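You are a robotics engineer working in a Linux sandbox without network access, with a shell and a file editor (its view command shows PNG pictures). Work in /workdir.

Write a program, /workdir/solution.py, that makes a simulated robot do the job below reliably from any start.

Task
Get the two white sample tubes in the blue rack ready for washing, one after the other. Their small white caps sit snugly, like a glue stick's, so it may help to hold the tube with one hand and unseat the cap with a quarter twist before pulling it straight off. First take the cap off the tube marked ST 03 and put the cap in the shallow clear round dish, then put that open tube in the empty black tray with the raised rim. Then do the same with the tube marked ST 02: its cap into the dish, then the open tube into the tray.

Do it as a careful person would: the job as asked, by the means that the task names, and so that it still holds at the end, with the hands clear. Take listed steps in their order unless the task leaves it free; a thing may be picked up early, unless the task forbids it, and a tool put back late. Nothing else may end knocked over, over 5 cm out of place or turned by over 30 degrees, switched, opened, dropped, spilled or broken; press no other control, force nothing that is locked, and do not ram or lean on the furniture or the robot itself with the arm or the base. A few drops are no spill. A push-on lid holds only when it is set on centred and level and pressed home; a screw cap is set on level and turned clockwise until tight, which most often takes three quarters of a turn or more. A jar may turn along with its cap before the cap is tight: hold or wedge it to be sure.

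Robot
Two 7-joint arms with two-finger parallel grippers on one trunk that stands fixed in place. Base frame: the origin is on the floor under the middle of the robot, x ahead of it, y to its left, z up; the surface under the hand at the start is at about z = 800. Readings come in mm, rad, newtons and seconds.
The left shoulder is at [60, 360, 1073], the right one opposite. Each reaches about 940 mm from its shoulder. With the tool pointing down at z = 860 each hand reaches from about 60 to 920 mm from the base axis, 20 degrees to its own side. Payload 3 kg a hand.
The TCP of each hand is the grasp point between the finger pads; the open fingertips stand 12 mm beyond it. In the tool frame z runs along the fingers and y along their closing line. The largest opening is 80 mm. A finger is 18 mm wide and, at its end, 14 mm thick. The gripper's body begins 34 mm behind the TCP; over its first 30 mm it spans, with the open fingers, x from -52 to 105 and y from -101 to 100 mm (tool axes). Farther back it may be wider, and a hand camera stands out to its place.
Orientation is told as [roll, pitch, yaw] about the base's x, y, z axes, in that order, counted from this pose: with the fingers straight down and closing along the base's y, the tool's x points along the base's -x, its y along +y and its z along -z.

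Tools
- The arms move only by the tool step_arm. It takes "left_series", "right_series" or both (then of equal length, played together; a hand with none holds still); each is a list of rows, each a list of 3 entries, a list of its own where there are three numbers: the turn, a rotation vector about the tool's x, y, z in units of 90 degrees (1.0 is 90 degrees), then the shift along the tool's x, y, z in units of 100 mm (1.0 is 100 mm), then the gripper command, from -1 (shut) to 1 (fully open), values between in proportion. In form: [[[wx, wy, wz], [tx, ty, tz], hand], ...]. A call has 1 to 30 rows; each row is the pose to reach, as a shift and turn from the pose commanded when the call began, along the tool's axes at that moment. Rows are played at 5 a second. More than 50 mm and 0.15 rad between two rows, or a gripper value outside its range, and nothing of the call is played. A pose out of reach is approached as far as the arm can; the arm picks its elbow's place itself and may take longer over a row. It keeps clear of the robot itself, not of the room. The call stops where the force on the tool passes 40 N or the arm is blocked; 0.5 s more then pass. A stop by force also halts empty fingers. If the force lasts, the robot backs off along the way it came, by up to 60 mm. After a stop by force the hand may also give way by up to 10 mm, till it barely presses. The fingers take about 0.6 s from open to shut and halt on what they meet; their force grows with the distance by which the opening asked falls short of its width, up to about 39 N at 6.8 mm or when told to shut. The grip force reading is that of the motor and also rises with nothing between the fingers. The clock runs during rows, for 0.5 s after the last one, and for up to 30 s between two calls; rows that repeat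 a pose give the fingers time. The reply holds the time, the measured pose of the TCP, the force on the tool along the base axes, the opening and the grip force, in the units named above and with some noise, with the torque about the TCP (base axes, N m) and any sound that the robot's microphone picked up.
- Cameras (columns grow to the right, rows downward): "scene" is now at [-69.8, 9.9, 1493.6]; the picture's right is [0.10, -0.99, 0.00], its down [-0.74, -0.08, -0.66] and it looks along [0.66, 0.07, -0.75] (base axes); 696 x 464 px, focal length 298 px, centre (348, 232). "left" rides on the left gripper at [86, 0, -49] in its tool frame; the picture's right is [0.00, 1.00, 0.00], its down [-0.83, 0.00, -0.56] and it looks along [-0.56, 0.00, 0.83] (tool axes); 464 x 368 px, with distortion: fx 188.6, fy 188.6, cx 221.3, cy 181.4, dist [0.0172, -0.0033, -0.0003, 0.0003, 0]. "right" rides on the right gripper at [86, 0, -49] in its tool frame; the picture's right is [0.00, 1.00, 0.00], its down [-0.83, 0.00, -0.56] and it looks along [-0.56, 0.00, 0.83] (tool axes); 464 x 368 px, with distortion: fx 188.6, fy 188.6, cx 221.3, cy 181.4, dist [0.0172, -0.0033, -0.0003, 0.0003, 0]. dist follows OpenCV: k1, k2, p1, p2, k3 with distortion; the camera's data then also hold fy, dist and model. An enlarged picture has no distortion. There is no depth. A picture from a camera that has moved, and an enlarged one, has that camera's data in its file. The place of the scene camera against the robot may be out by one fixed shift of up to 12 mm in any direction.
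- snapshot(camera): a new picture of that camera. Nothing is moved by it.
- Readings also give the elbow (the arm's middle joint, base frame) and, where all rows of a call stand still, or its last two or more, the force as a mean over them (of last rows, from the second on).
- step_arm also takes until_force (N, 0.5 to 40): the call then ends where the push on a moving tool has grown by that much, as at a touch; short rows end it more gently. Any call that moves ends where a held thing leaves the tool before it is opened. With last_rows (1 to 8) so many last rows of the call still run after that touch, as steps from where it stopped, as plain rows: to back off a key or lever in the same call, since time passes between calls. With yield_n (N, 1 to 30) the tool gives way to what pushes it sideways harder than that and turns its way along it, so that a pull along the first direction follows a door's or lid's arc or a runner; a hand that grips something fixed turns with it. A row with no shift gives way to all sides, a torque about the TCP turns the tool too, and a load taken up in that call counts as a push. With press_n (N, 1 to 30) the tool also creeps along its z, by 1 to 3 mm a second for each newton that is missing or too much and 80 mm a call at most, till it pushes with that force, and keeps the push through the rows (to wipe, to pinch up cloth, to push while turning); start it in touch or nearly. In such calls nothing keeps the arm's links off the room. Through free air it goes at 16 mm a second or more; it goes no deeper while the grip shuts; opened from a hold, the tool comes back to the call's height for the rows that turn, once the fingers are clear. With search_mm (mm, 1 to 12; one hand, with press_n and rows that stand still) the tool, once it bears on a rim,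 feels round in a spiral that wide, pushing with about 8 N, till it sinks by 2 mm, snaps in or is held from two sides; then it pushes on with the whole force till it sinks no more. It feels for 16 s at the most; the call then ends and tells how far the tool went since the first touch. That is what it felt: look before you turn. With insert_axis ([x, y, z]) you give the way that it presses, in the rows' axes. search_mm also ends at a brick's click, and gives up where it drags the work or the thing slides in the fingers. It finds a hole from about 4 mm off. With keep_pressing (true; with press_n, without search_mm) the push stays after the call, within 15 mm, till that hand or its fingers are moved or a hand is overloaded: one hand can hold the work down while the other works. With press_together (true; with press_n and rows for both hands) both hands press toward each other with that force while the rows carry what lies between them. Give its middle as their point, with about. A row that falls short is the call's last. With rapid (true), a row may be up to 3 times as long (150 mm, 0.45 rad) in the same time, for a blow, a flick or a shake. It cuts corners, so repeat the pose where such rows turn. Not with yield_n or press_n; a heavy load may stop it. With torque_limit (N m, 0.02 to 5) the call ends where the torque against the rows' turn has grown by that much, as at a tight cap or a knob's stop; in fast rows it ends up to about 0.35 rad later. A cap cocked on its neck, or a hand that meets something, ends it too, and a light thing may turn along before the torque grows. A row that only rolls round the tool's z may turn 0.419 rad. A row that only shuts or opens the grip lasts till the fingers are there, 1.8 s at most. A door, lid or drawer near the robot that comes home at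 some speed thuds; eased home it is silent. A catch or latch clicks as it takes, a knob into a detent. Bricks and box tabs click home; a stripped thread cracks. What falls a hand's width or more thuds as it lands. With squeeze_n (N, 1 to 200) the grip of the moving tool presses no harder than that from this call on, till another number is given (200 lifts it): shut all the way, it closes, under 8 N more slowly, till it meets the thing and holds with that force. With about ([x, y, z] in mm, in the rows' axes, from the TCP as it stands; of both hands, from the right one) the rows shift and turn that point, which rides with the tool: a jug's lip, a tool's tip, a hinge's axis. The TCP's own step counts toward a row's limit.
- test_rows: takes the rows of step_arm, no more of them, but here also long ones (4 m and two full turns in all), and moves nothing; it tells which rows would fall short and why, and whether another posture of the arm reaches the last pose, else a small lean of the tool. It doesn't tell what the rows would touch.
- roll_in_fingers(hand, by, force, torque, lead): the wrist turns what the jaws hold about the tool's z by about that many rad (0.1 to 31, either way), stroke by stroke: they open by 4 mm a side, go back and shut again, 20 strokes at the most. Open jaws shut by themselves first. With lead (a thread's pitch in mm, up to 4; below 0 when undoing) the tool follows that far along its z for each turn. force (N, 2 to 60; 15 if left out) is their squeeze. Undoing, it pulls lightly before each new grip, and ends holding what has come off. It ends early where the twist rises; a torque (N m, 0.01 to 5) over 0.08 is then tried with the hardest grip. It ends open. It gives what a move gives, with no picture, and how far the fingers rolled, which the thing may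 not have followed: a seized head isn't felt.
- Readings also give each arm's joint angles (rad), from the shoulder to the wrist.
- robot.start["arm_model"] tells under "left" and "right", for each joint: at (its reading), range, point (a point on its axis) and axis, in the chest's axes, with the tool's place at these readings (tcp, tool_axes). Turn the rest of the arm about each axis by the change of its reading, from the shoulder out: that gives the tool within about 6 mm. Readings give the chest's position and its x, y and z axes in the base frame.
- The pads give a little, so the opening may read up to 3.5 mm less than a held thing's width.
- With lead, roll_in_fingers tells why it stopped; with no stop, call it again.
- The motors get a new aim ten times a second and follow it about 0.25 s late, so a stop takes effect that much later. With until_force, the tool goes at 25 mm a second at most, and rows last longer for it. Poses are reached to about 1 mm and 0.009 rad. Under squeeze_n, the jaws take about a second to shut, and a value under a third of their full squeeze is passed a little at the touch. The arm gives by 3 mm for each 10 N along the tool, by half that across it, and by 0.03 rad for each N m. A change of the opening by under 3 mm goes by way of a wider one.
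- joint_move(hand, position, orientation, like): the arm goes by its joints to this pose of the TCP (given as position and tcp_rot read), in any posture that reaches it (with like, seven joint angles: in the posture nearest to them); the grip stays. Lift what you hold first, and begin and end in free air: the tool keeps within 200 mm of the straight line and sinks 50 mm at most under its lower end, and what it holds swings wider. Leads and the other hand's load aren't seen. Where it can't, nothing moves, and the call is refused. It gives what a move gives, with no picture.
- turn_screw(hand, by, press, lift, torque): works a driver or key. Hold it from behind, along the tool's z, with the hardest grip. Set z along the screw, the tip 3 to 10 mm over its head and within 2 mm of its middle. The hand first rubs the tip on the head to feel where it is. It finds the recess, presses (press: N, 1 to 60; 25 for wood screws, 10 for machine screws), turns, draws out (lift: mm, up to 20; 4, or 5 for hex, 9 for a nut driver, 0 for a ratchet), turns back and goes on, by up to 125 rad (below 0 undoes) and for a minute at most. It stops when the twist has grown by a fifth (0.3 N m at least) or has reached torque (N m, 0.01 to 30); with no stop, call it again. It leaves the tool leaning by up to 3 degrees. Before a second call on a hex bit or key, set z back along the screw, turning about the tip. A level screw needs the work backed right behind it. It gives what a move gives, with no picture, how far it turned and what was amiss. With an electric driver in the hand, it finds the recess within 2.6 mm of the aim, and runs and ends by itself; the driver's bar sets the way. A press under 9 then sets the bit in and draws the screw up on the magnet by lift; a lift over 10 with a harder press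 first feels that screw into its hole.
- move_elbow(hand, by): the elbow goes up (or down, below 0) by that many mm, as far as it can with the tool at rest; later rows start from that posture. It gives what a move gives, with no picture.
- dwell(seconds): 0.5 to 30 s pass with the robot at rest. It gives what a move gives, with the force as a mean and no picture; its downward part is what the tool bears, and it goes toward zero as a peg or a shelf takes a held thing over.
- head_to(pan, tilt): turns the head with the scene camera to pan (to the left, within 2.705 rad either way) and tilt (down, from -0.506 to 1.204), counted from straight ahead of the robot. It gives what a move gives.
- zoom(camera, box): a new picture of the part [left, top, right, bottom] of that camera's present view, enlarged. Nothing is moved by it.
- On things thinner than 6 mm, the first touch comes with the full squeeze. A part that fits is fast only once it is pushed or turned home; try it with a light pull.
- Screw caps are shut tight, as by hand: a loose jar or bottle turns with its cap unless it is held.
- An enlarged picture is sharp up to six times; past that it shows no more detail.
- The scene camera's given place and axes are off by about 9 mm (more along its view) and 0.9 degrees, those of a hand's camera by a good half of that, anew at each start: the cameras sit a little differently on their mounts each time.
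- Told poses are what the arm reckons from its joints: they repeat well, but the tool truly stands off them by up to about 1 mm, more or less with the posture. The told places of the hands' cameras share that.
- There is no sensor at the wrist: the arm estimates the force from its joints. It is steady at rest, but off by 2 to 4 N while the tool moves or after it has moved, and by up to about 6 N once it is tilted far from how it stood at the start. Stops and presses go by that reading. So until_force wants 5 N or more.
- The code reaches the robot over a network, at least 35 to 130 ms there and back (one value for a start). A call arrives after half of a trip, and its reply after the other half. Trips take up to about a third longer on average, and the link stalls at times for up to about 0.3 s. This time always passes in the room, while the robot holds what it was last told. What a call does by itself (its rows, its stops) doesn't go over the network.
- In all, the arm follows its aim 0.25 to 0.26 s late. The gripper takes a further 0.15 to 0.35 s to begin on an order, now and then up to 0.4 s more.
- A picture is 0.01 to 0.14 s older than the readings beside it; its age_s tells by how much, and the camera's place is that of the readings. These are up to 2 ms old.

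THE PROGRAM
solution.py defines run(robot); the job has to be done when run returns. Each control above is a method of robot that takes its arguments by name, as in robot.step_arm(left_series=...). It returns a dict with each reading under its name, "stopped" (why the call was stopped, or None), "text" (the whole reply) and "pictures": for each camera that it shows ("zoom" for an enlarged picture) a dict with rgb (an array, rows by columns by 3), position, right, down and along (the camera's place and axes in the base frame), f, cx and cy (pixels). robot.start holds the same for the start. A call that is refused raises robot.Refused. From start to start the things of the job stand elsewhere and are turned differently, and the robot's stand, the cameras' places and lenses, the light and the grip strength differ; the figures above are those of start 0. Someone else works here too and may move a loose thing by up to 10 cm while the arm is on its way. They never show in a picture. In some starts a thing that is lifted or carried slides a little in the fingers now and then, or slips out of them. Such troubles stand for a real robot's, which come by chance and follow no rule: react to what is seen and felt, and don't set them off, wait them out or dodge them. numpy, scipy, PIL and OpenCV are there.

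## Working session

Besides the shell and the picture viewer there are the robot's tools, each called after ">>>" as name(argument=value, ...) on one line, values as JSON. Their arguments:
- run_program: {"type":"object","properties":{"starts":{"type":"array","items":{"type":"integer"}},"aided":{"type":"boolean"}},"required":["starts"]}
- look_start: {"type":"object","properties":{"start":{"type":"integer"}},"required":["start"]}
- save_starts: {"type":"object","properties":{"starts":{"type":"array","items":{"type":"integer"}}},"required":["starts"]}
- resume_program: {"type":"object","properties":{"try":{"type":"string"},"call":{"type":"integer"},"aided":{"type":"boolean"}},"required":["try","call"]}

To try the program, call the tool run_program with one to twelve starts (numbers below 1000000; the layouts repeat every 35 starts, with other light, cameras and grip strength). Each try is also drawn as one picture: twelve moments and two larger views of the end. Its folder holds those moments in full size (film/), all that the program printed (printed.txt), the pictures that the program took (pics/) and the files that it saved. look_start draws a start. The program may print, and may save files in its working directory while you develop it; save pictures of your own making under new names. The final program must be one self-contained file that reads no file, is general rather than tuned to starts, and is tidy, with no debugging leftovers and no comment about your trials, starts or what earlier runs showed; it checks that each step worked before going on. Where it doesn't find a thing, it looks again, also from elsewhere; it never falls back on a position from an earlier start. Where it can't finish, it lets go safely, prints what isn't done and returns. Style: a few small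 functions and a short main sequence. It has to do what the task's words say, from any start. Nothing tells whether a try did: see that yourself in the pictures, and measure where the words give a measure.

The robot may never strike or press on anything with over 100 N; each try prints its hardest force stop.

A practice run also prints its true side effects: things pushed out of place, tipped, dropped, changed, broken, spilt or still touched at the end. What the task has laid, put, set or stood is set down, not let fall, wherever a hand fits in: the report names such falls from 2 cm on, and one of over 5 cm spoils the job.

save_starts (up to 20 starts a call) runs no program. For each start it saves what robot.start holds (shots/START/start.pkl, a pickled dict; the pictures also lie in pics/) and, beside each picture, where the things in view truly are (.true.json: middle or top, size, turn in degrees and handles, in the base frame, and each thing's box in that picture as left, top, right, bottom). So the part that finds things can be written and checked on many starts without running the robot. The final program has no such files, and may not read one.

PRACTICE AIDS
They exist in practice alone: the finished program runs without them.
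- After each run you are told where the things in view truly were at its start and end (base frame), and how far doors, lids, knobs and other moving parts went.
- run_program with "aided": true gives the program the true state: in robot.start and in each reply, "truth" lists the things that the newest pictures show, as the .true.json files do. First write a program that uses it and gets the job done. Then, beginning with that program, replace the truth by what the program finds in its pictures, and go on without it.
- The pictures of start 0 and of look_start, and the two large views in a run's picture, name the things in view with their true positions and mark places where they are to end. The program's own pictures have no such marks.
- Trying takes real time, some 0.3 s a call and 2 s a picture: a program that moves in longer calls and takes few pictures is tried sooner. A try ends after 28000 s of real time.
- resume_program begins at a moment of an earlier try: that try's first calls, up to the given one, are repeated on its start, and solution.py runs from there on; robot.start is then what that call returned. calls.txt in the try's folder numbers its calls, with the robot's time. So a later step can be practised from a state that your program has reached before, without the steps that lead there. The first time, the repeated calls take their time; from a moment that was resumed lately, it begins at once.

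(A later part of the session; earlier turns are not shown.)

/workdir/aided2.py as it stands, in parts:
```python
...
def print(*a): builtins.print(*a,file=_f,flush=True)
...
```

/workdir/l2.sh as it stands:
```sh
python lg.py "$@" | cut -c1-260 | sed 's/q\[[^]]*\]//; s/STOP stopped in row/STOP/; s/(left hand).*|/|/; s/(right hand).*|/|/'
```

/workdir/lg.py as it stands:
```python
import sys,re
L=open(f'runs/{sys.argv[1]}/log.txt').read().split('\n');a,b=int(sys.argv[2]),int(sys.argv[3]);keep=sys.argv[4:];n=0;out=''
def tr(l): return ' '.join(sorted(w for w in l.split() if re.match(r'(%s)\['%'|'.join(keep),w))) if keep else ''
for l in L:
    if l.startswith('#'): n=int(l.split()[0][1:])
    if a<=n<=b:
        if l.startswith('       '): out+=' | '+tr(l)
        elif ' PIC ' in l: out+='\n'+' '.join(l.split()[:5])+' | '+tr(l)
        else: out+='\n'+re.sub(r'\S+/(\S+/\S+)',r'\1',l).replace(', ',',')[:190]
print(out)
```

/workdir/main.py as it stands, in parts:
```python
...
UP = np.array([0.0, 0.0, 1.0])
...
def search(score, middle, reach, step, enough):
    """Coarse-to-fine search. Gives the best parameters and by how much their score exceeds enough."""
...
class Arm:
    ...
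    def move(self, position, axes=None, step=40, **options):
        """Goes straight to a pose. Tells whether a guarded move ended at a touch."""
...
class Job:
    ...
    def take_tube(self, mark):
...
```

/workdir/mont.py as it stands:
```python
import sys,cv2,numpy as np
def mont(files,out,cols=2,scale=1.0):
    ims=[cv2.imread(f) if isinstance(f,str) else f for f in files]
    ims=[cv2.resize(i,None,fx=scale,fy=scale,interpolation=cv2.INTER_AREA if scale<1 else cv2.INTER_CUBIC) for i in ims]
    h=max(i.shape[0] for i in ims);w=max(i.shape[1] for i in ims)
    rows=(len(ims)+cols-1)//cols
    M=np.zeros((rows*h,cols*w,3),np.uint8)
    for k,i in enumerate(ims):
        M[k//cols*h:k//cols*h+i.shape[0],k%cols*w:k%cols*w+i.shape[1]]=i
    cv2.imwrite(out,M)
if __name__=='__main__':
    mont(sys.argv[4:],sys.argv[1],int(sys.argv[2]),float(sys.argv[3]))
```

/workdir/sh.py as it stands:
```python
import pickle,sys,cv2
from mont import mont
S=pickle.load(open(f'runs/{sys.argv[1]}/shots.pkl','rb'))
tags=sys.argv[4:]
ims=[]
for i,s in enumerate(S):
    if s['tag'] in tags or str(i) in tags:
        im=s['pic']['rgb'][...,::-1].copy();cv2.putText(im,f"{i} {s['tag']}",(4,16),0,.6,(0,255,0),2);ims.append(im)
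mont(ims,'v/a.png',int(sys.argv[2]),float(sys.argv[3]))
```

>>> run_program(starts=[79,82,83,84,85,86,87,88], aided=true)

```text
start 79: the program ran to its end; ended at 195 s after 149 calls; force stops 0; side effects: none; picture: runs/033_start79/film.png
truly, at the start (base frame, mm): sample tube middle [634.0, -164.0, 903.0], turned -105.0 degrees; petri dish middle [599.0, -325.0, 807.0], turned 36.0 degrees; black tube tray top [418.0, 160.0, 802.0], turned -94.0 degrees; sample tube middle [634.0, -98.0, 903.0], turned -80.0 degrees; tube cap middle [634.0, -164.0, 995.0], turned -105.0 degrees; tube cap middle [634.0, -98.0, 995.0], turned -80.0 degrees; black tube tray middle [418.0, 160.0, 812.0], turned -94.0 degrees; crust crumb middle [619.0, 287.0, 804.0], turned -37.0 degrees; crust crumb middle [684.0, 298.0, 804.0], turned 28.0 degrees; tester power switch middle [836.0, -303.0, 891.0], turned to -0.0 degrees (shut 0.0, open 18.0); blue tube rack middle [630.0, -65.0, 819.0], turned -90.0 degrees
truly, at the end (base frame, mm): sample tube middle [634.0, -165.0, 903.0], turned -102.0 degrees; petri dish middle [599.0, -325.0, 807.0], turned 36.0 degrees; black tube tray top [418.0, 160.0, 802.0], turned -94.0 degrees; sample tube middle [636.0, -99.0, 903.0], turned -80.0 degrees; tube cap middle [636.0, -99.0, 995.0], turned -80.0 degrees; tube cap middle [478.0, -400.0, 811.0], turned 0.0 degrees; black tube tray middle [418.0, 160.0, 812.0], turned -94.0 degrees
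truly, parts that move: tester power switch turns from 0 (shut) to 18 (open) degrees: -0 at the start, -0 to -0 on the way, -0 at the end; green test button slides from 0 (shut) to 4 (open) mm: -0 at the start, -0 to -0 on the way, -0 at the end; tester lid turns from 0 (shut) to 100 (open) degrees: -0 at the start, -0 to -0 on the way, -0 at the end; vent valve turns from 0 (shut) to 90 (open) degrees: 0 at the start, 0 to 0 on the way, 0 at the end
Stopped: the right hand met something on its way down. Not done: put the cap of ST 03 in the dish; put ST 03 in the tray; take the cap off ST 02; put the cap of ST 02 in the dish; put ST 02 in the tray

start 82: the program ran to its end; ended at 124 s after 156 calls; force stops 0; side effects: none; picture: runs/033_start82/film.png
truly, at the start (base frame, mm): sample tube middle [634.0, -164.0, 903.0], turned -105.0 degrees; petri dish middle [507.0, -497.0, 807.0], turned -37.0 degrees; black tube tray top [418.0, 238.0, 802.0], turned 97.0 degrees; sample tube middle [634.0, -98.0, 903.0], turned -80.0 degrees; tube cap middle [634.0, -164.0, 995.0], turned -105.0 degrees; tube cap middle [634.0, -98.0, 995.0], turned -80.0 degrees; crust crumb middle [619.0, 287.0, 804.0], turned -37.0 degrees; crust crumb middle [684.0, 298.0, 804.0], turned 28.0 degrees; black tube tray middle [418.0, 238.0, 812.0], turned 97.0 degrees
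truly, at the end (base frame, mm): sample tube middle [634.0, -166.0, 903.0], turned -101.0 degrees; petri dish middle [507.0, -497.0, 807.0], turned -37.0 degrees; black tube tray top [418.0, 238.0, 802.0], turned 97.0 degrees; sample tube middle [636.0, -101.0, 903.0], turned -80.0 degrees; tube cap middle [636.0, -101.0, 995.0], turned -80.0 degrees; black tube tray middle [418.0, 238.0, 812.0], turned 97.0 degrees; tube cap middle [621.0, -432.0, 809.0], turned 55.0 degrees
truly, parts that move: tester power switch turns from 0 (shut) to 18 (open) degrees: -0 at the start, -0 to -0 on the way, -0 at the end; green test button slides from 0 (shut) to 4 (open) mm: -0 at the start, -0 to -0 on the way, -0 at the end; tester lid turns from 0 (shut) to 100 (open) degrees: -0 at the start, -0 to -0 on the way, -0 at the end; vent valve turns from 0 (shut) to 90 (open) degrees: 0 at the start, 0 to 0 on the way, 0 at the end; bench scale tare button slides from 0 (shut) to 2 (open) mm: -0 at the start, -0 to -0 on the way, -0 at the end
Stopped: the cap fell and could not be picked up. Not done: put the cap of ST 03 in the dish; put ST 03 in the tray; take the cap off ST 02; put the cap of ST 02 in the dish; put ST 02 in the tray

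start 83: the program ran to its end; ended at 178 s after 137 calls; force stops 0; side effects: none; picture: runs/033_start83/film.png
truly, at the start (base frame, mm): sample tube middle [684.0, -114.0, 903.0], turned -105.0 degrees; petri dish middle [512.0, -37.0, 807.0], turned -63.0 degrees; black tube tray top [472.0, 215.0, 802.0], turned 53.0 degrees; sample tube middle [684.0, -48.0, 903.0], turned -80.0 degrees; tube cap middle [684.0, -48.0, 995.0], turned -80.0 degrees; tube cap middle [684.0, -114.0, 995.0], turned -105.0 degrees; crust crumb middle [655.0, 309.0, 804.0], turned -71.0 degrees; crust crumb middle [669.0, 337.0, 804.0], turned -37.0 degrees; crust crumb middle [734.0, 348.0, 804.0], turned 28.0 degrees; black tube tray middle [472.0, 215.0, 812.0], turned 53.0 degrees; crust crumb middle [704.0, 421.0, 804.0], turned 0.0 degrees; crust crumb middle [707.0, 465.0, 804.0], turned -38.0 degrees; blue tube rack middle [680.0, -15.0, 819.0], turned -90.0 degrees; flat pebble middle [879.0, 389.0, 808.0], turned -107.0 degrees
truly, at the end (base frame, mm): sample tube middle [684.0, -116.0, 903.0], turned -103.0 degrees; petri dish middle [512.0, -37.0, 807.0], turned -63.0 degrees; black tube tray top [472.0, 215.0, 802.0], turned 53.0 degrees; sample tube middle [687.0, -48.0, 903.0], turned -81.0 degrees; black tube tray middle [472.0, 215.0, 812.0], turned 53.0 degrees
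truly, parts that move: tester power switch turns from 0 (shut) to 18 (open) degrees: -0 at the start, -0 to -0 on the way, -0 at the end; green test button slides from 0 (shut) to 4 (open) mm: -0 at the start, -0 to -0 on the way, -0 at the end; tester lid turns from 0 (shut) to 100 (open) degrees: -0 at the start, -0 to -0 on the way, -0 at the end
Stopped: the right hand met something on its way down. Not done: put the cap of ST 03 in the dish; put ST 03 in the tray; take the cap off ST 02; put the cap of ST 02 in the dish; put ST 02 in the tray

start 84: the program ran to its end; ended at 185 s after 156 calls; force stops 0; side effects: none; picture: runs/033_start84/film.png
truly, at the start (base frame, mm): sample tube middle [634.0, -114.0, 903.0], turned -105.0 degrees; petri dish middle [696.0, -238.0, 807.0], turned -161.0 degrees; black tube tray top [423.0, 411.0, 802.0], turned 99.0 degrees; sample tube middle [634.0, -48.0, 903.0], turned -80.0 degrees; tube cap middle [634.0, -114.0, 995.0], turned -105.0 degrees; tube cap middle [634.0, -48.0, 995.0], turned -80.0 degrees; crust crumb middle [619.0, 337.0, 804.0], turned -37.0 degrees
truly, at the end (base frame, mm): sample tube middle [634.0, -115.0, 903.0], turned -101.0 degrees; petri dish middle [696.0, -238.0, 807.0], turned -161.0 degrees; black tube tray top [423.0, 411.0, 802.0], turned 99.0 degrees; sample tube middle [636.0, -49.0, 903.0], turned -80.0 degrees; black tube tray middle [423.0, 411.0, 812.0], turned 99.0 degrees; tube cap middle [636.0, -49.0, 995.0], turned -80.0 degrees; grey rock core middle [645.0, -451.0, 809.0], turned -90.0 degrees
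truly, parts that move: tester power switch turns from 0 (shut) to 18 (open) degrees: -0 at the start, -0 to -0 on the way, -0 at the end; green test button slides from 0 (shut) to 4 (open) mm: -0 at the start, -0 to -0 on the way, -0 at the end; tester lid turns from 0 (shut) to 100 (open) degrees: -0 at the start, -0 to -0 on the way, -0 at the end; vent valve turns from 0 (shut) to 90 (open) degrees: 0 at the start, 0 to 0 on the way, 0 at the end
Stopped: the cap fell and could not be picked up. Not done: put the cap of ST 03 in the dish; put ST 03 in the tray; take the cap off ST 02; put the cap of ST 02 in the dish; put ST 02 in the tray

start 85: the program ran to its end; ended at 36 s after 100 calls; force stops 0; side effects: none; picture: runs/033_start85/film.png
truly, at the start (base frame, mm): sample tube middle [734.0, -164.0, 903.0], turned -105.0 degrees; petri dish middle [583.0, -291.0, 807.0], turned 21.0 degrees; black tube tray top [510.0, 249.0, 802.0], turned 40.0 degrees; sample tube middle [734.0, -98.0, 903.0], turned -80.0 degrees; tube cap middle [734.0, -164.0, 995.0], turned -105.0 degrees; tube cap middle [734.0, -98.0, 995.0], turned -80.0 degrees; black tube tray middle [510.0, 249.0, 812.0], turned 40.0 degrees
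truly, at the end (base frame, mm): sample tube middle [734.0, -164.0, 903.0], turned -105.0 degrees; petri dish middle [583.0, -291.0, 807.0], turned 21.0 degrees; black tube tray top [510.0, 249.0, 802.0], turned 40.0 degrees; sample tube middle [734.0, -98.0, 903.0], turned -80.0 degrees; black tube tray middle [510.0, 249.0, 812.0], turned 40.0 degrees; tube cap middle [734.0, -164.0, 995.0], turned -105.0 degrees
Stopped: the left camera does not see its fingers. Not done: get ready; read the labels; take the cap off ST 03; put the cap of ST 03 in the dish; put ST 03 in the tray; take the cap off ST 02; put the cap of ST 02 in the dish; put ST 02 in the tray

start 86: the program ran to its end; ended at 133 s after 115 calls; force stops 0; side effects: none; picture: runs/033_start86/film.png
truly, at the start (base frame, mm): sample tube middle [684.0, -164.0, 903.0], turned -105.0 degrees; petri dish middle [729.0, -335.0, 807.0], turned -176.0 degrees; black tube tray top [459.0, 148.0, 802.0], turned 79.0 degrees; sample tube middle [684.0, -98.0, 903.0], turned -80.0 degrees; tube cap middle [684.0, -164.0, 995.0], turned -105.0 degrees; tube cap middle [684.0, -98.0, 995.0], turned -80.0 degrees; black tube tray middle [459.0, 148.0, 812.0], turned 79.0 degrees
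truly, at the end (base frame, mm): sample tube middle [636.0, -188.0, 893.0], turned -91.0 degrees; petri dish middle [729.0, -335.0, 807.0], turned -176.0 degrees; black tube tray top [459.0, 148.0, 802.0], turned 79.0 degrees; sample tube middle [688.0, -100.0, 903.0], turned -79.0 degrees; tube cap middle [688.0, -100.0, 995.0], turned -79.0 degrees
truly, parts that move: tester power switch turns from 0 (shut) to 18 (open) degrees: -0 at the start, -0 to -0 on the way, -0 at the end; green test button slides from 0 (shut) to 4 (open) mm: -0 at the start, -0 to -0 on the way, -0 at the end; tester lid turns from 0 (shut) to 100 (open) degrees: -0 at the start, -0 to -0 on the way, -0 at the end; vent valve turns from 0 (shut) to 90 (open) degrees: 0 at the start, 0 to 0 on the way, 0 at the end
Stopped: the right hand does not reach its place. Not done: put the cap of ST 03 in the dish; put ST 03 in the tray; take the cap off ST 02; put the cap of ST 02 in the dish; put ST 02 in the tray

start 87: the program ran to its end; ended at 156 s after 146 calls; force stops 0; side effects: none; picture: runs/033_start87/film.png
truly, at the start (base frame, mm): sample tube middle [634.0, -114.0, 903.0], turned -105.0 degrees; petri dish middle [474.0, 26.0, 807.0], turned -136.0 degrees; black tube tray top [410.0, 315.0, 802.0], turned -68.0 degrees; sample tube middle [634.0, -48.0, 903.0], turned -80.0 degrees; tube cap middle [634.0, -114.0, 995.0], turned -105.0 degrees; tube cap middle [634.0, -48.0, 995.0], turned -80.0 degrees; tester power switch middle [836.0, -253.0, 891.0], turned to -0.0 degrees (shut 0.0, open 18.0); green test button middle [838.0, -410.0, 890.0], slid to -0.0 (shut 0.0, open 4.0); tester lid middle [950.0, -370.0, 945.0], turned to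 -0.0 degrees (shut 0.0, open 100.0); vent valve middle [838.0, -480.0, 902.0], turned to 0.0 degrees (shut 0.0, open 90.0)
truly, at the end (base frame, mm): sample tube middle [634.0, -114.0, 903.0], turned -101.0 degrees; petri dish middle [474.0, 26.0, 807.0], turned -136.0 degrees; black tube tray top [410.0, 315.0, 802.0], turned -68.0 degrees; sample tube middle [636.0, -50.0, 903.0], turned -80.0 degrees; black tube tray middle [410.0, 315.0, 812.0], turned -68.0 degrees; tube cap middle [636.0, -50.0, 995.0], turned -80.0 degrees; grey rock core middle [645.0, -451.0, 809.0], turned -90.0 degrees
truly, parts that move: tester power switch turns from 0 (shut) to 18 (open) degrees: -0 at the start, -0 to -0 on the way, -0 at the end; green test button slides from 0 (shut) to 4 (open) mm: -0 at the start, -0 to -0 on the way, -0 at the end; tester lid turns from 0 (shut) to 100 (open) degrees: -0 at the start, -0 to -0 on the way, -0 at the end; vent valve turns from 0 (shut) to 90 (open) degrees: 0 at the start, 0 to 0 on the way, 0 at the end
Stopped: the right hand does not reach its place. Not done: put the cap of ST 03 in the dish; put ST 03 in the tray; take the cap off ST 02; put the cap of ST 02 in the dish; put ST 02 in the tray

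start 88: the program ran to its end; ended at 328 s after 256 calls; force stops 0; side effects: tube/cap was dropped, not set down; tube/cap was dropped, not set down; picture: runs/033_start88/film.png
truly, at the start (base frame, mm): sample tube middle [734.0, -114.0, 903.0], turned -105.0 degrees; petri dish middle [471.0, -368.0, 807.0], turned 12.0 degrees; black tube tray top [508.0, 372.0, 802.0], turned -102.0 degrees; sample tube middle [734.0, -48.0, 903.0], turned -80.0 degrees; tube cap middle [734.0, -114.0, 995.0], turned -105.0 degrees; tube cap middle [734.0, -48.0, 995.0], turned -80.0 degrees; crust crumb middle [719.0, 337.0, 804.0], turned -37.0 degrees; crust crumb middle [784.0, 348.0, 804.0], turned 28.0 degrees; black tube tray middle [508.0, 372.0, 812.0], turned -102.0 degrees; blue tube rack middle [730.0, -15.0, 819.0], turned -90.0 degrees
truly, at the end (base frame, mm): sample tube middle [513.0, 395.0, 817.0], turned 78.0 degrees; petri dish middle [470.0, -368.0, 807.0], turned 14.0 degrees; black tube tray top [508.0, 372.0, 802.0], turned -102.0 degrees; sample tube middle [736.0, -51.0, 903.0], turned -73.0 degrees; black tube tray middle [508.0, 372.0, 812.0], turned -102.0 degrees; tube cap middle [475.0, -385.0, 815.0], turned 16.0 degrees; tube cap middle [452.0, -371.0, 812.0], turned -67.0 degrees
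truly, parts that move: tester power switch turns from 0 (shut) to 18 (open) degrees: -0 at the start, -0 to -0 on the way, -0 at the end; green test button slides from 0 (shut) to 4 (open) mm: -0 at the start, -0 to -0 on the way, -0 at the end; vent valve turns from 0 (shut) to 90 (open) degrees: 0 at the start, 0 to 0 on the way, 0 at the end; tester lid turns from 0 (shut) to 100 (open) degrees: -0 at the start, -0 to -0 on the way, -0 at the end
Stopped: the right hand met something on its way down. Not done: put the cap of ST 02 in the dish; put ST 02 in the tray
```

```bash
cd /workdir && python sm.py 033 | grep -v reseat_tube | sed 's/q\[[^]]*\]//' | cut -c1-230
```

```text
== 033_start79 g 39.7  tubes [309, 238]z903 [243, 236]z903 caps r229z995t0 r142z811t90 moved rack1 dish0 tray0  Stopped: the right hand met something on its way down. Not done: put the cap of ST 03 in the dish; put ST 03 in the tr
      #83 TROUBLE injected drop [ 582.4 -311.6 1060.1]
      #84 84.9 right put_cap/fingers  [583.2, -311.9, 1061.2] F [-0.6, -0.7, 0.7] w 29.8 0.1   heard:thud
      #86 TROUBLE left the tool
      #96 108.8 right put_cap/pick_up_cap/lower  [621.2, -337.1, 826.6] F [-1.0, -0.1, 0.5] w 40.0 0.1  STOP stopped in row 9 (right hand): the force on the tool changed by as much as was asked; the command
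      #106 122.0 right put_cap/lower  [584.7, -324.8, 826.4] F [-1.7, -0.5, 0.6] w 16.2 40.0  STOP stopped in row 9 (right hand): the force on the tool changed by as much as was asked; the commanded pose no
      #106 TROUBLE the right hand met something on its way down
      #115 133.5 right put_cap/lower  [584.9, -324.2, 826.6] F [0.4, 0.8, 1.0] w 16.2 39.8  STOP stopped in row 10 (right hand): the force on the tool changed by as much as was asked; the commanded pose now
      #115 TROUBLE the right hand met something on its way down
      #124 145.0 right put_cap/lower  [584.5, -325.0, 826.4] F [0.4, 0.5, 2.5] w 16.2 40.7  STOP stopped in row 10 (right hand): the force on the tool changed by as much as was asked; the commanded pose now
      #124 TROUBLE the right hand met something on its way down
      #133 156.6 right put_cap/lower  [585.4, -324.6, 826.1] F [0.4, 0.7, 2.1] w 16.2 40.2  STOP stopped in row 10 (right hand): the force on the tool changed by as much as was asked; the commanded pose now
      #133 TROUBLE the right hand met something on its way down
      #142 168.0 right put_cap/lower  [585.1, -325.4, 826.0] F [-1.0, 0.5, 0.3] w 16.2 40.0  STOP stopped in row 10 (right hand): the force on the tool changed by as much as was asked; the commanded pose no
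      #142 TROUBLE the right hand met something on its way down
      #146 190.3 right finish/lower  [480.0, -400.3, 822.1] F [0.6, 0.3, 0.5] w 16.2 39.7  STOP stopped in row 10 (right hand): the force on the tool changed by as much as was asked; the commanded pose now 
== 033_start82 g 34.7  tubes [-427, -165]z903 [-363, -175]z903 caps r416z995t0 r131z809t180 moved rack3 dish0 tray0  Stopped: the cap fell and could not be picked up. Not done: put the cap of ST 03 in the dish; put ST 03 in the tr
      #92 TROUBLE injected drop [ 549.7 -503.9 1060.1]
      #93 79.1 right put_cap/fingers  [549.5, -503.3, 1060.1] F [1.1, 0.7, -0.3] w 29.9 0.1   heard:thud
      #95 TROUBLE left the tool
      #106 TROUBLE the cap fell and could not be picked up
      #118 TROUBLE the cap fell and could not be picked up
      #130 TROUBLE the cap fell and could not be picked up
      #142 TROUBLE the cap fell and could not be picked up
      #154 TROUBLE the cap fell and could not be picked up
== 033_start83 g 34.3  tubes [-137, -369]z903 [-81, -330]z903 caps r175z995t0 r176z819t90 moved rack4 dish0 tray0  Stopped: the right hand met something on its way down. Not done: put the cap of ST 03 in the dish; put ST 03 in the
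      #83 TROUBLE injected drop [ 555.   -49.  1060.5]
      #84 82.3 right put_cap/fingers  [555.3, -49.1, 1060.5] F [-0.6, 0.7, 2.0] w 29.8 0.2   heard:thud
      #86 TROUBLE left the tool
      #95 101.4 right put_cap/pick_up_cap/lower  [682.3, 12.5, 957.8] F [1.6, 1.8, 0.1] w 40.0 0.1  STOP stopped in row 9 (right hand): the force on the tool changed by as much as was asked; the commanded p
      #95 TROUBLE the right hand met something on its way down
      #105 118.4 right put_cap/pick_up_cap/lower  [682.1, 12.7, 953.6] F [2.1, 1.7, 0.6] w 40.0 0.1  STOP stopped in row 9 (right hand): the force on the tool changed by as much as was asked; the commanded 
      #105 TROUBLE the right hand met something on its way down
      #115 139.6 right put_cap/pick_up_cap/lower  [682.8, 12.8, 850.4] F [0.4, -0.8, 1.7] w 40.0 0.1  STOP stopped in row 15 (right hand): the force on the tool changed by as much as was asked; the commande
      #115 TROUBLE the right hand met something on its way down
      #125 157.2 right put_cap/pick_up_cap/lower  [682.7, 13.6, 958.1] F [2.1, -0.3, 2.3] w 40.0 0.1  STOP stopped in row 8 (right hand): the force on the tool changed by as much as was asked; the commanded
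      #125 TROUBLE the right hand met something on its way down
      #135 173.8 right put_cap/pick_up_cap/lower  [683.0, 12.9, 957.6] F [1.6, 1.0, 0.9] w 40.0 0.1  STOP stopped in row 8 (right hand): the force on the tool changed by as much as was asked; the commanded 
      #135 TROUBLE the right hand met something on its way down
== 033_start84 g 27.8  tubes [-553, -126]z903 [-488, -138]z903 caps r198z995t0 r94z809t180 moved rack2 dish0 tray0  Stopped: the cap fell and could not be picked up. Not done: put the cap of ST 03 in the dish; put ST 03 in the tra
      #83 TROUBLE injected drop [ 688.  -227.9 1060.7]
      #84 79.5 right put_cap/fingers  [688.0, -228.1, 1060.5] F [-0.2, -0.8, -1.2] w 29.9 0.0   heard:thud
      #86 TROUBLE left the tool
      #99 105.6 right put_cap/pick_up_cap/lower  [703.4, -99.9, 835.9] F [-0.7, -0.4, 0.4] w 40.0 0.1  STOP stopped in row 9 (right hand): the arm was blocked (forearm on something outside); the commanded p
      #99 TROUBLE the right hand met something on its way down
      #116 132.3 right put_cap/pick_up_cap/lower  [703.4, -99.7, 836.4] F [-2.6, 0.7, -0.2] w 40.0 0.2  STOP stopped in row 10 (right hand): the arm was blocked (forearm on something outside); the commanded
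      #116 TROUBLE the right hand met something on its way down
      #130 156.3 right put_cap/pick_up_cap/lower  [702.7, -99.6, 835.6] F [-0.2, -0.7, 0.5] w 40.0 0.0  STOP stopped in row 9 (right hand): the arm was blocked (forearm on something outside); the commanded 
      #130 TROUBLE the right hand met something on its way down
      #142 TROUBLE the cap fell and could not be picked up
      #154 TROUBLE the cap fell and could not be picked up
== 033_start85 g 0   Stopped: the left camera does not see its fingers. Not done: get ready; read the labels; take the cap off ST 03; put the
      #43 TROUBLE the dish is not found
      #47 TROUBLE the left camera does not see its fingers
      #50 TROUBLE the left camera does not see its fingers
      #53 TROUBLE the left camera does not see its fingers
      #95 TROUBLE the dish is not found
      #99 TROUBLE the left camera does not see its fingers
== 033_start86 g 31.9  tubes [-296, -238]z893 [-200, -272]z903 caps r239z995t0 r248z809t0 moved rack4 dish0 tray0  Stopped: the right hand does not reach its place. Not done: put the cap of ST 03 in the dish; put ST 03 in the tray
      #86 TROUBLE injected drop [ 721.9 -297.2 1060.5]
      #87 82.4 right put_cap/fingers  [722.0, -297.2, 1060.5] F [0.2, 1.3, 1.0] w 29.7 0.1   heard:thud
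      #89 TROUBLE left the tool
      #94 TROUBLE the right hand does not reach its place
      #99 TROUBLE the right hand does not reach its place
      #104 TROUBLE the right hand does not reach its place
      #109 TROUBLE the right hand does not reach its place
      #114 TROUBLE the right hand does not reach its place
== 033_start87 g 28.7  tubes [482, 47]z903 [423, 73]z903 caps r179z995t0 r6z812t180 moved rack3 dish0 tray0  Stopped: the right hand does not reach its place. Not done: put the cap of ST 03 in the dish; put ST 03 in the tray; tak
      #84 TROUBLE injected drop [ 492.7   29.4 1058.7]
      #85 85.0 right put_cap/fingers  [492.7, 29.0, 1059.5] F [0.3, -1.2, -2.3] w 29.7 0.1   heard:thud
      #87 TROUBLE left the tool
      #98 TROUBLE the right hand does not reach its place
      #109 TROUBLE the cap fell and could not be picked up
      #121 TROUBLE the cap fell and could not be picked up
      #133 TROUBLE the cap fell and could not be picked up
      #145 TROUBLE the right hand does not reach its place
== 033_start88 g 23.4  tubes [-24, 0]z817 [366, 311]z903 caps r18z815t90 r18z812t180 moved rack6 dish1 tray0  Stopped: the right hand met something on its way down. Not done: put the cap of ST 02 in the dish; put ST 02 in the tray
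      #85 TROUBLE injected drop [ 575.2 -294.  1057.3]
      #86 78.9 right put_cap/fingers  [575.3, -294.0, 1058.2] F [-0.1, 0.9, -0.5] w 30.0 0.1   heard:thud
      #88 TROUBLE left the tool
      #114 120.9 right put_cap/lower  [454.9, -370.0, 818.7] F [-1.1, 0.7, 0.7] w 22.8 22.4  STOP stopped in row 11 (right hand): the force on the tool changed by as much as was asked; the commanded pose no
      #190 TROUBLE injected drop [ 587.6 -226.5 1060.2]
      #191 220.4 right put_cap/fingers  [588.1, -227.0, 1060.1] F [-0.6, 1.2, -0.9] w 29.6 0.2   heard:thud
      #193 TROUBLE left the tool
      #203 242.9 right put_cap/pick_up_cap/lower  [492.9, -308.9, 826.1] F [0.3, 0.7, 0.0] w 40.0 0.1  STOP stopped in row 9 (right hand): the force on the tool changed by as much as was asked; the commande
      #213 254.9 right put_cap/lower  [479.2, -368.6, 829.9] F [-0.4, -0.4, -0.8] w 20.4 22.9  STOP stopped in row 9 (right hand): the force on the tool changed by as much as was asked; the commanded pose n
      #213 TROUBLE the right hand met something on its way down
      #222 267.3 right put_cap/lower  [479.2, -368.0, 829.7] F [-1.8, 0.3, 0.0] w 20.4 22.8  STOP stopped in row 8 (right hand): the force on the tool changed by as much as was asked; the commanded pose now
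      #222 TROUBLE the right hand met something on its way down
      #231 279.7 right put_cap/lower  [478.7, -367.6, 830.2] F [0.6, -0.9, 0.9] w 20.4 23.2  STOP stopped in row 8 (right hand): the force on the tool changed by as much as was asked; the commanded pose now
      #231 TROUBLE the right hand met something on its way down
      #240 290.3 right put_cap/lower  [479.4, -368.4, 829.9] F [0.9, 1.6, -0.2] w 20.8 23.0  STOP stopped in row 8 (right hand): the force on the tool changed by as much as was asked; the commanded pose now
      #240 TROUBLE the right hand met something on its way down
      #249 302.0 right put_cap/lower  [479.8, -367.3, 830.0] F [0.2, 0.8, -0.5] w 20.8 22.5  STOP stopped in row 9 (right hand): the force on the tool changed by as much as was asked; the commanded pose now
      #249 TROUBLE the right hand met something on its way down
      #253 323.4 right finish/lower  [481.3, -400.4, 840.0] F [-0.3, 0.6, -0.1] w 20.8 22.8  STOP stopped in row 4 (right hand): the force on the tool changed by as much as was asked; the commanded pose now
```

```bash
cd /workdir && cat > t25.py <<'E'
import glob,re,numpy as np
nc=nt=0
for f in sorted(glob.glob('runs/0[123]*/log.txt')):
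    if '/033' in f: continue
    L=open(f).read().split('\n');ev=[];prev={}
    for l,m in zip(L,L[1:]):
        r=re.match(r'#(\d+) ([\d.]+) (left|right) (\S+) .*?(\[.*?\]) F .*? w ([\d.]+) ([\d.]+)',l)
        if not r: continue
        h=r[3];what='cap' if h=='right' else 'tube'
        carrying=('over_dish' in r[4] or r[4].endswith('twist_off/rise')) if h=='right' else bool(re.search('take_tube(/leave_rack)?$|over_tray|lay_tube$|lift_tube',r[4]))
        if not carrying: prev.pop(h,None);continue
        p=np.array(eval(r[5]));T=[np.array(eval(c)) for c in re.findall(what+r'(\[.*?\])',m)]
        if not T: continue
        d=min(np.linalg.norm(t-p) for t in T)
        if h not in prev: nc+=h=='right';nt+=h=='left'
        if abs(d-prev.get(h,d if h=='right' else 11))>(3 if h=='right' else 6) or float(r[7])<5: ev.append(f'{what}#{r[1]} t{r[2]} {prev.get(h,0):.0f}->{d:.0f}')
        prev[h]=d
    if ev: print(f[5:16],ev)
print(nc,nt)
E
python t25.py; sh l2.sh 033_start85 0 48 dish | head -50 | cut -c1-100 | grep -v PIC;  python sh.py 033_start85 4 0.6 0 1 2 3 4 7 8 21
```

```text
019_start35 ['tube#86 t84.1 0->219', 'tube#87 t85.0 219->219', 'tube#88 t86.6 219->155', 'tube#91 t87.8 155->122', 'tube#94 t89.3 122->75', 'tube#97 t91.2 75->12', 'tube#99 t94.5 12->41', 'tube#102 t97.2 41->50', 'tube#174 t184.8 0->216', 'tube#175 t185.8 216->216', 'tube#176 t187.4 216->152', 'tube#179 t189.7 152->118', 'tube#182 t191.7 118->73', 'tube#185 t193.6 73->11']
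019_start40 ['tube#84 t92.6 0->203', 'tube#85 t93.7 203->203', 'tube#86 t95.3 203->136', 'tube#89 t97.0 136->110', 'tube#92 t98.6 110->74', 'tube#95 t100.8 74->11']
021_start40 ['tube#189 t225.5 9->16']
022_start42 ['tube#219 t259.1 0->67']
024_start49 ['tube#124 t127.6 10->198']
024_start50 ['tube#124 t120.1 0->33', 'tube#127 t122.4 0->32', 'tube#218 t234.3 0->60']
027_start50 ['tube#124 t117.6 0->32']
027_start53 ['tube#123 t123.8 12->291']
027_start54 ['tube#206 t223.4 0->39']
028_start70 ['tube#197 t217.7 0->44']
030_start79 ['tube#121 t130.4 11->146', 'tube#122 t131.6 146->251', 'tube#159 t192.9 0->287']
030_start80 ['tube#132 t133.4 10->19']
98 131

   CAL left [-2.625  1.125 -5.875]
   CAL right [-9.5    4.875  0.75 ]
#5 2.0 right overview/park  [479.8,-400.1,1220.4] F [1.5,0.6,1.5] w 80.1 0.0   | dish[583,-291,807]/
#6 5.5 left park_left/jump joint_move [470.0,399.8,1179.9] F [-0.1,-1.9,0.8] w 80.1 0.0   | dish[583
#7 6.7 right survey/overview head_to [479.8,-399.9,1220.4] F [1.1,0.0,1.3] w 80.1 0.0   | dish[583,-
#25 11.3 right survey/overview head_to [479.8,-399.9,1220.4] F [0.8,-0.2,1.9] w 80.1 0.1   | dish[58
#35 14.8 right survey/overview head_to [479.8,-399.9,1220.4] F [0.7,-0.4,1.9] w 80.1 0.2   | dish[58
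TROUBLE the dish is not found
#47 17.8 left prepare/calibrate  [430.0,400.2,1180.1] F [0.7,0.0,1.8] w 80.1 0.1   | dish[583,-291,8
TROUBLE the left camera does not see its fingers
```

View /workdir/v/a.png

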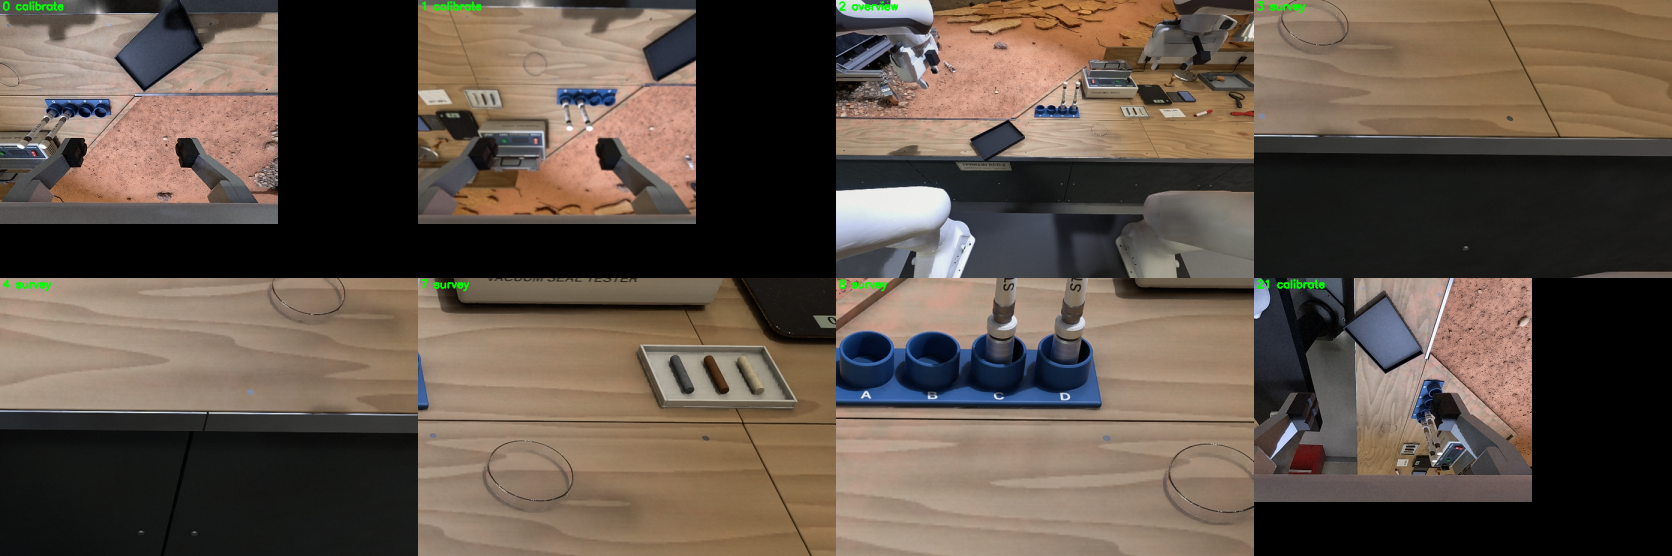

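```bash
cd /workdir && sh l2.sh 033_start86 64 86 tube rack | sed 's/tube\[68[0-9],-\(9[0-9]\|10[0-9]\),903\][^ ]*//' | cut -c1-190; grep -h "reseat_tube" runs/03[03]*/log.txt | grep -v fingers | sed 's/q\[[^]]*\]//; s/STOP stopped in row/STOP/; s/(left.*//; s/.*reseat_tube//' 
```

```text
#64 45.9 left uncap/grip_tube  [679.1,-165.3,891.3] F [-2.2,-0.6,0.5] w 49.9 0.0   | rack[680,-65,819]/-90/0 tube[684,-164,903]/-105/0 
#65 47.3 left grip_tube/fingers  [678.9,-165.3,891.7] F [-2.2,0.0,-0.3] w 19.1 31.9   | rack[680,-65,819]/-90/0 tube[684,-165,904]/-105/0 
#66 48.6 right twist_off/fingers  [480.0,-400.1,1220.2] F [-0.2,0.2,1.0] w 49.9 0.0   | rack[680,-65,819]/-90/0 tube[684,-165,904]/-105/0 
#67 50.8 right uncap/twist_off  [682.3,-214.5,1129.7] F [0.2,-0.2,1.2] w 49.9 0.2   | rack[680,-65,819]/-90/0 tube[684,-165,903]/-105/0 
#68 51.9 right uncap/twist_off  [683.7,-166.4,1050.7] F [-0.3,-0.7,0.2] w 49.9 0.1   | rack[680,-65,819]/-90/0 tube[684,-165,903]/-105/0 
#69 53.7 right uncap/twist_off  [682.7,-164.4,987.5] F [0.0,-0.1,2.1] w 49.9 0.1   | rack[680,-65,819]/-90/0 tube[684,-165,903]/-105/0 
#70 55.0 right twist_off/fingers  [682.8,-164.7,987.9] F [-0.4,-1.2,2.0] w 23.3 32.2   | rack[680,-65,819]/-90/0 tube[684,-164,904]/-106/0 
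#71 58.8 right uncap/twist_off  [682.9,-164.7,988.3] F [-1.8,0.0,4.5] w 22.2 32.3   | rack[680,-65,819]/-90/0 tube[684,-164,904]/-102/2 
#72 61.3 right uncap/twist_off  [683.5,-165.0,1002.9] F [0.5,-2.5,-14.7] w 22.0 31.6   | rack[683,-66,819]/-89/0 tube[686,-164,918]/-102/3 
#73 62.5 right uncap/twist_off  [683.3,-164.7,1004.4] F [0.6,-2.9,-16.4] w 22.0 32.5   | rack[683,-66,819]/-89/0 tube[687,-164,920]/-102/3 
#74 63.6 right uncap/twist_off  [683.0,-165.0,1005.8] F [0.4,-2.1,-19.3] w 22.0 31.9   | rack[683,-66,819]/-89/0 tube[686,-165,921]/-102/4 
#75 64.8 right uncap/twist_off  [683.1,-165.1,1007.0] F [0.9,-1.9,-22.1] w 22.0 31.9   | rack[683,-66,819]/-89/0 tube[687,-165,922]/-102/4 
#76 66.1 right uncap/twist_off  [683.0,-165.2,1008.8] F [1.6,-2.1,-23.8] w 22.0 31.5   | rack[684,-67,819]/-89/0 tube[687,-165,924]/-102/4 
#77 67.3 right uncap/twist_off  [682.6,-165.6,1010.1] F [1.8,-2.1,-26.7] w 22.0 31.9   | rack[684,-67,819]/-88/0 tube[687,-165,926]/-102/4 
#78 68.4 right uncap/twist_off  [682.0,-165.8,1011.8] F [2.9,-2.3,-28.1] w 22.0 32.4   | rack[684,-67,819]/-88/0 tube[686,-166,927]/-102/4 
#79 69.7 right uncap/twist_off  [682.7,-163.8,1028.8] F [-0.5,0.7,-0.1] w 22.0 31.7   heard:pop | rack[683,-67,819]/-89/0 tube[686,-164,911]/-102/1 
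#80 70.5 right twist_off/rise  [683.0,-164.3,1058.5] F [-0.9,1.7,0.1] w 22.0 32.0   | rack[683,-67,819]/-89/0 tube[686,-164,911]/-102/1 
#81 71.8 left uncap/reseat_tube  [680.0,-165.7,884.3] F [-2.8,1.5,3.4] w 19.1 31.6   | rack[683,-67,819]/-89/0 tube[686,-165,904]/-102/1 
#82 73.2 left reseat_tube/fingers  [680.3,-165.8,883.9] F [-2.4,0.8,2.5] w 50.2 0.1   | rack[683,-67,819]/-89/0  tube[689,-182,905]/-103/10
#83 74.7 left park_left/leave_rack  [566.4,-165.6,897.0] F [-0.8,0.3,0.6] w 50.2 0.1   | rack[683,-67,819]/-89/0 tube[636,-188,893]/-91/44 
#84 76.6 left park_left/leave_rack  [520.7,-5.9,1060.1] F [-0.6,1.5,0.5] w 50.2 0.1   | rack[683,-67,819]/-89/0 tube[636,-188,893]/-91/44 
#85 79.6 left park_left/jump joint_move [470.0,400.6,1180.5] F [0.6,1.0,-2.2] w 50.2 0.1   | rack[683,-67,819]/-89/0 tube[636,-188,893]/-91/44 
#86 81.1 right put_cap  [721.9,-297.2,1060.5] F [-0.3,1.4,0.3] w 21.8 31.5   | rack[683,-67,819]/-89/0 tube[636,-188,893]/-91/44 
TROUBLE injected drop [ 721.9 -297.2 1060.5]
  [730.7, -164.9, 890.6] F [-2.5, -2.3, 2.6] w 18.9 38.1  STOP 4 
  [733.4, -101.7, 891.0] F [-1.5, -1.5, 0.9] w 18.9 37.4  STOP 4 
  [629.3, -165.3, 891.9] F [1.9, 0.9, 3.2] w 19.0 40.9  STOP 3 
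  [631.5, -102.0, 884.5] F [1.5, 0.5, 9.0] w 19.0 40.8  
  [679.2, -216.0, 884.5] F [2.0, -0.9, 0.9] w 19.6 22.0  
  [679.6, -164.2, 892.0] F [0.4, 0.4, 2.8] w 19.2 37.9  STOP 4 
  [680.7, -100.0, 892.4] F [0.2, 1.2, 1.4] w 19.0 38.1  STOP 4 
  [629.3, -164.5, 891.2] F [3.3, 2.8, 1.0] w 19.0 40.0  STOP 4 
  [632.1, -100.5, 890.9] F [2.1, 3.2, 1.8] w 19.0 40.1  STOP 4 
  [679.6, -166.1, 891.6] F [-2.6, 0.4, 1.8] w 19.0 44.7  STOP 4 
  [681.7, -103.1, 892.3] F [-2.3, 0.7, 0.3] w 19.0 45.1  STOP 4 
  [630.6, -165.0, 891.4] F [1.1, -1.1, 2.7] w 19.1 34.8  STOP 4 
  [630.6, -99.6, 892.0] F [0.9, -0.1, 2.1] w 19.1 35.1  STOP 4 
  [630.8, -166.2, 888.5] F [-0.7, 0.3, -0.7] w 19.1 35.3  STOP 4 
  [632.4, -102.2, 890.6] F [-0.4, 0.0, 0.8] w 19.1 35.4  STOP 4 
  [630.2, -165.0, 891.7] F [2.3, 2.4, 0.3] w 19.0 40.3  STOP 4 
  [630.2, -166.8, 890.4] F [-1.2, 0.7, -2.3] w 19.1 35.2  STOP 4 
  [680.2, -115.2, 891.4] F [2.9, 0.0, -0.4] w 19.0 34.8  STOP 4 
  [628.9, -115.8, 891.5] F [0.6, 2.8, 2.4] w 19.1 27.5  STOP 3 
  [680.0, -165.7, 884.3] F [-2.8, 1.5, 3.4] w 19.1 31.6  
  [629.4, -115.1, 891.5] F [3.4, 1.8, -2.1] w 19.3 28.6  STOP 4 
  [730.5, -115.0, 888.4] F [-1.7, -6.0, -1.7] w 19.2 22.7  STOP 4 
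  [733.5, -50.9, 891.9] F [0.4, -3.6, -1.2] w 19.2 23.7  STOP 4 
```

```bash
cd /workdir && cat > exp.py <<'E'

def run(robot):
    job=Job(robot);L=job.left;L.grip=.25
    for i in range(6): L.move(L.position+4*UP,step=4)
    L.move(L.position-[100,0,0],step=25)
E
cat main.py exp.py dev.py > solution.py
```

```text
(no output)
```

>>> resume_program(try="030_start75", call=92, aided=true)

```text
start 75: the program ran to its end; ended at 95 s after 7 calls; force stops 0; side effects: tube/cap is still touched; picture: runs/034_start75/film.png
truly, at the start (base frame, mm): sample tube middle [684.0, -214.0, 903.0], turned -105.0 degrees; petri dish middle [693.0, -343.0, 807.0], turned -116.0 degrees; black tube tray top [498.0, -14.0, 802.0], turned 9.0 degrees; sample tube middle [684.0, -148.0, 903.0], turned -80.0 degrees; tube cap middle [684.0, -214.0, 995.0], turned -105.0 degrees; tube cap middle [684.0, -148.0, 995.0], turned -80.0 degrees; black tube tray middle [498.0, -14.0, 812.0], turned 9.0 degrees
truly, at the end (base frame, mm): sample tube middle [690.0, -218.0, 903.0], turned -96.0 degrees; petri dish middle [693.0, -343.0, 807.0], turned -116.0 degrees; black tube tray top [498.0, -14.0, 802.0], turned 9.0 degrees; sample tube middle [689.0, -151.0, 903.0], turned -79.0 degrees; tube cap middle [681.0, -212.0, 1062.0], turned -23.0 degrees; tube cap middle [689.0, -151.0, 995.0], turned -79.0 degrees; blue tube rack middle [684.0, -118.0, 819.0], turned -89.0 degrees; black tube tray middle [498.0, -14.0, 812.0], turned 9.0 degrees; tester power switch middle [886.0, -353.0, 891.0], turned to -0.0 degrees (shut 0.0, open 18.0); grey rock core middle [695.0, -551.0, 809.0], turned -90.0 degrees; green test button middle [888.0,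 -510.0, 890.0], slid to -0.0 (shut 0.0, open 4.0); brown rock core middle [695.0, -591.0, 809.0], turned -90.0 degrees; white core tray middle [695.0, -590.0, 806.0], turned -90.0 degrees; tester lid middle [1000.0, -470.0, 945.0], turned to -0.0 degrees (shut 0.0, open 100.0); vacuum seal tester middle [950.0, -470.0, 868.0], turned -90.0 degrees; cream rock core middle [695.0, -631.0, 809.0], turned -90.0 degrees
truly, parts that move: tester power switch turns from 0 (shut) to 18 (open) degrees: -0 at the start, -0 to -0 on the way, -0 at the end; green test button slides from 0 (shut) to 4 (open) mm: -0 at the start, -0 to -0 on the way, -0 at the end; tester lid turns from 0 (shut) to 100 (open) degrees: -0 at the start, -0 to -0 on the way, -0 at the end
```

```bash
cd /workdir && d=$(ls runs | tail -1); sh l2.sh $d 0 30 tube
```

```text
#1 88.8 left   [678.9,-215.2,885.6] F [1.4,-1.1,-2.5] w 50.5 0.0   | tube[689,-151,903]/-79/0 tube[690,-223,904]/-96/3
#2 89.7 left   [678.8,-215.2,890.3] F [1.7,-1.6,-3.0] w 50.5 0.1   | tube[689,-151,903]/-79/0 tube[690,-217,903]/-96/0
#3 90.7 left   [678.9,-215.1,894.1] F [1.7,-0.7,-3.1] w 50.5 0.0   | tube[689,-151,903]/-79/0 tube[690,-218,903]/-96/0
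#4 91.6 left   [678.9,-215.1,898.1] F [2.7,0.1,-3.3] w 50.5 0.1   | tube[689,-151,903]/-79/0 tube[690,-218,903]/-96/0
#5 92.6 left   [678.8,-215.2,901.6] F [1.5,-0.1,-3.8] w 50.5 0.1   | tube[689,-151,903]/-79/0 tube[690,-218,903]/-96/0
#6 93.6 left   [678.8,-215.2,906.5] F [2.7,-0.4,-4.6] w 50.5 0.0   | tube[689,-151,903]/-79/0 tube[690,-218,903]/-96/0
#7 95.1 left   [578.3,-215.3,905.4] F [1.5,-1.4,-2.3] w 50.5 0.1   | tube[689,-151,903]/-79/0 tube[690,-218,903]/-96/0
END
```

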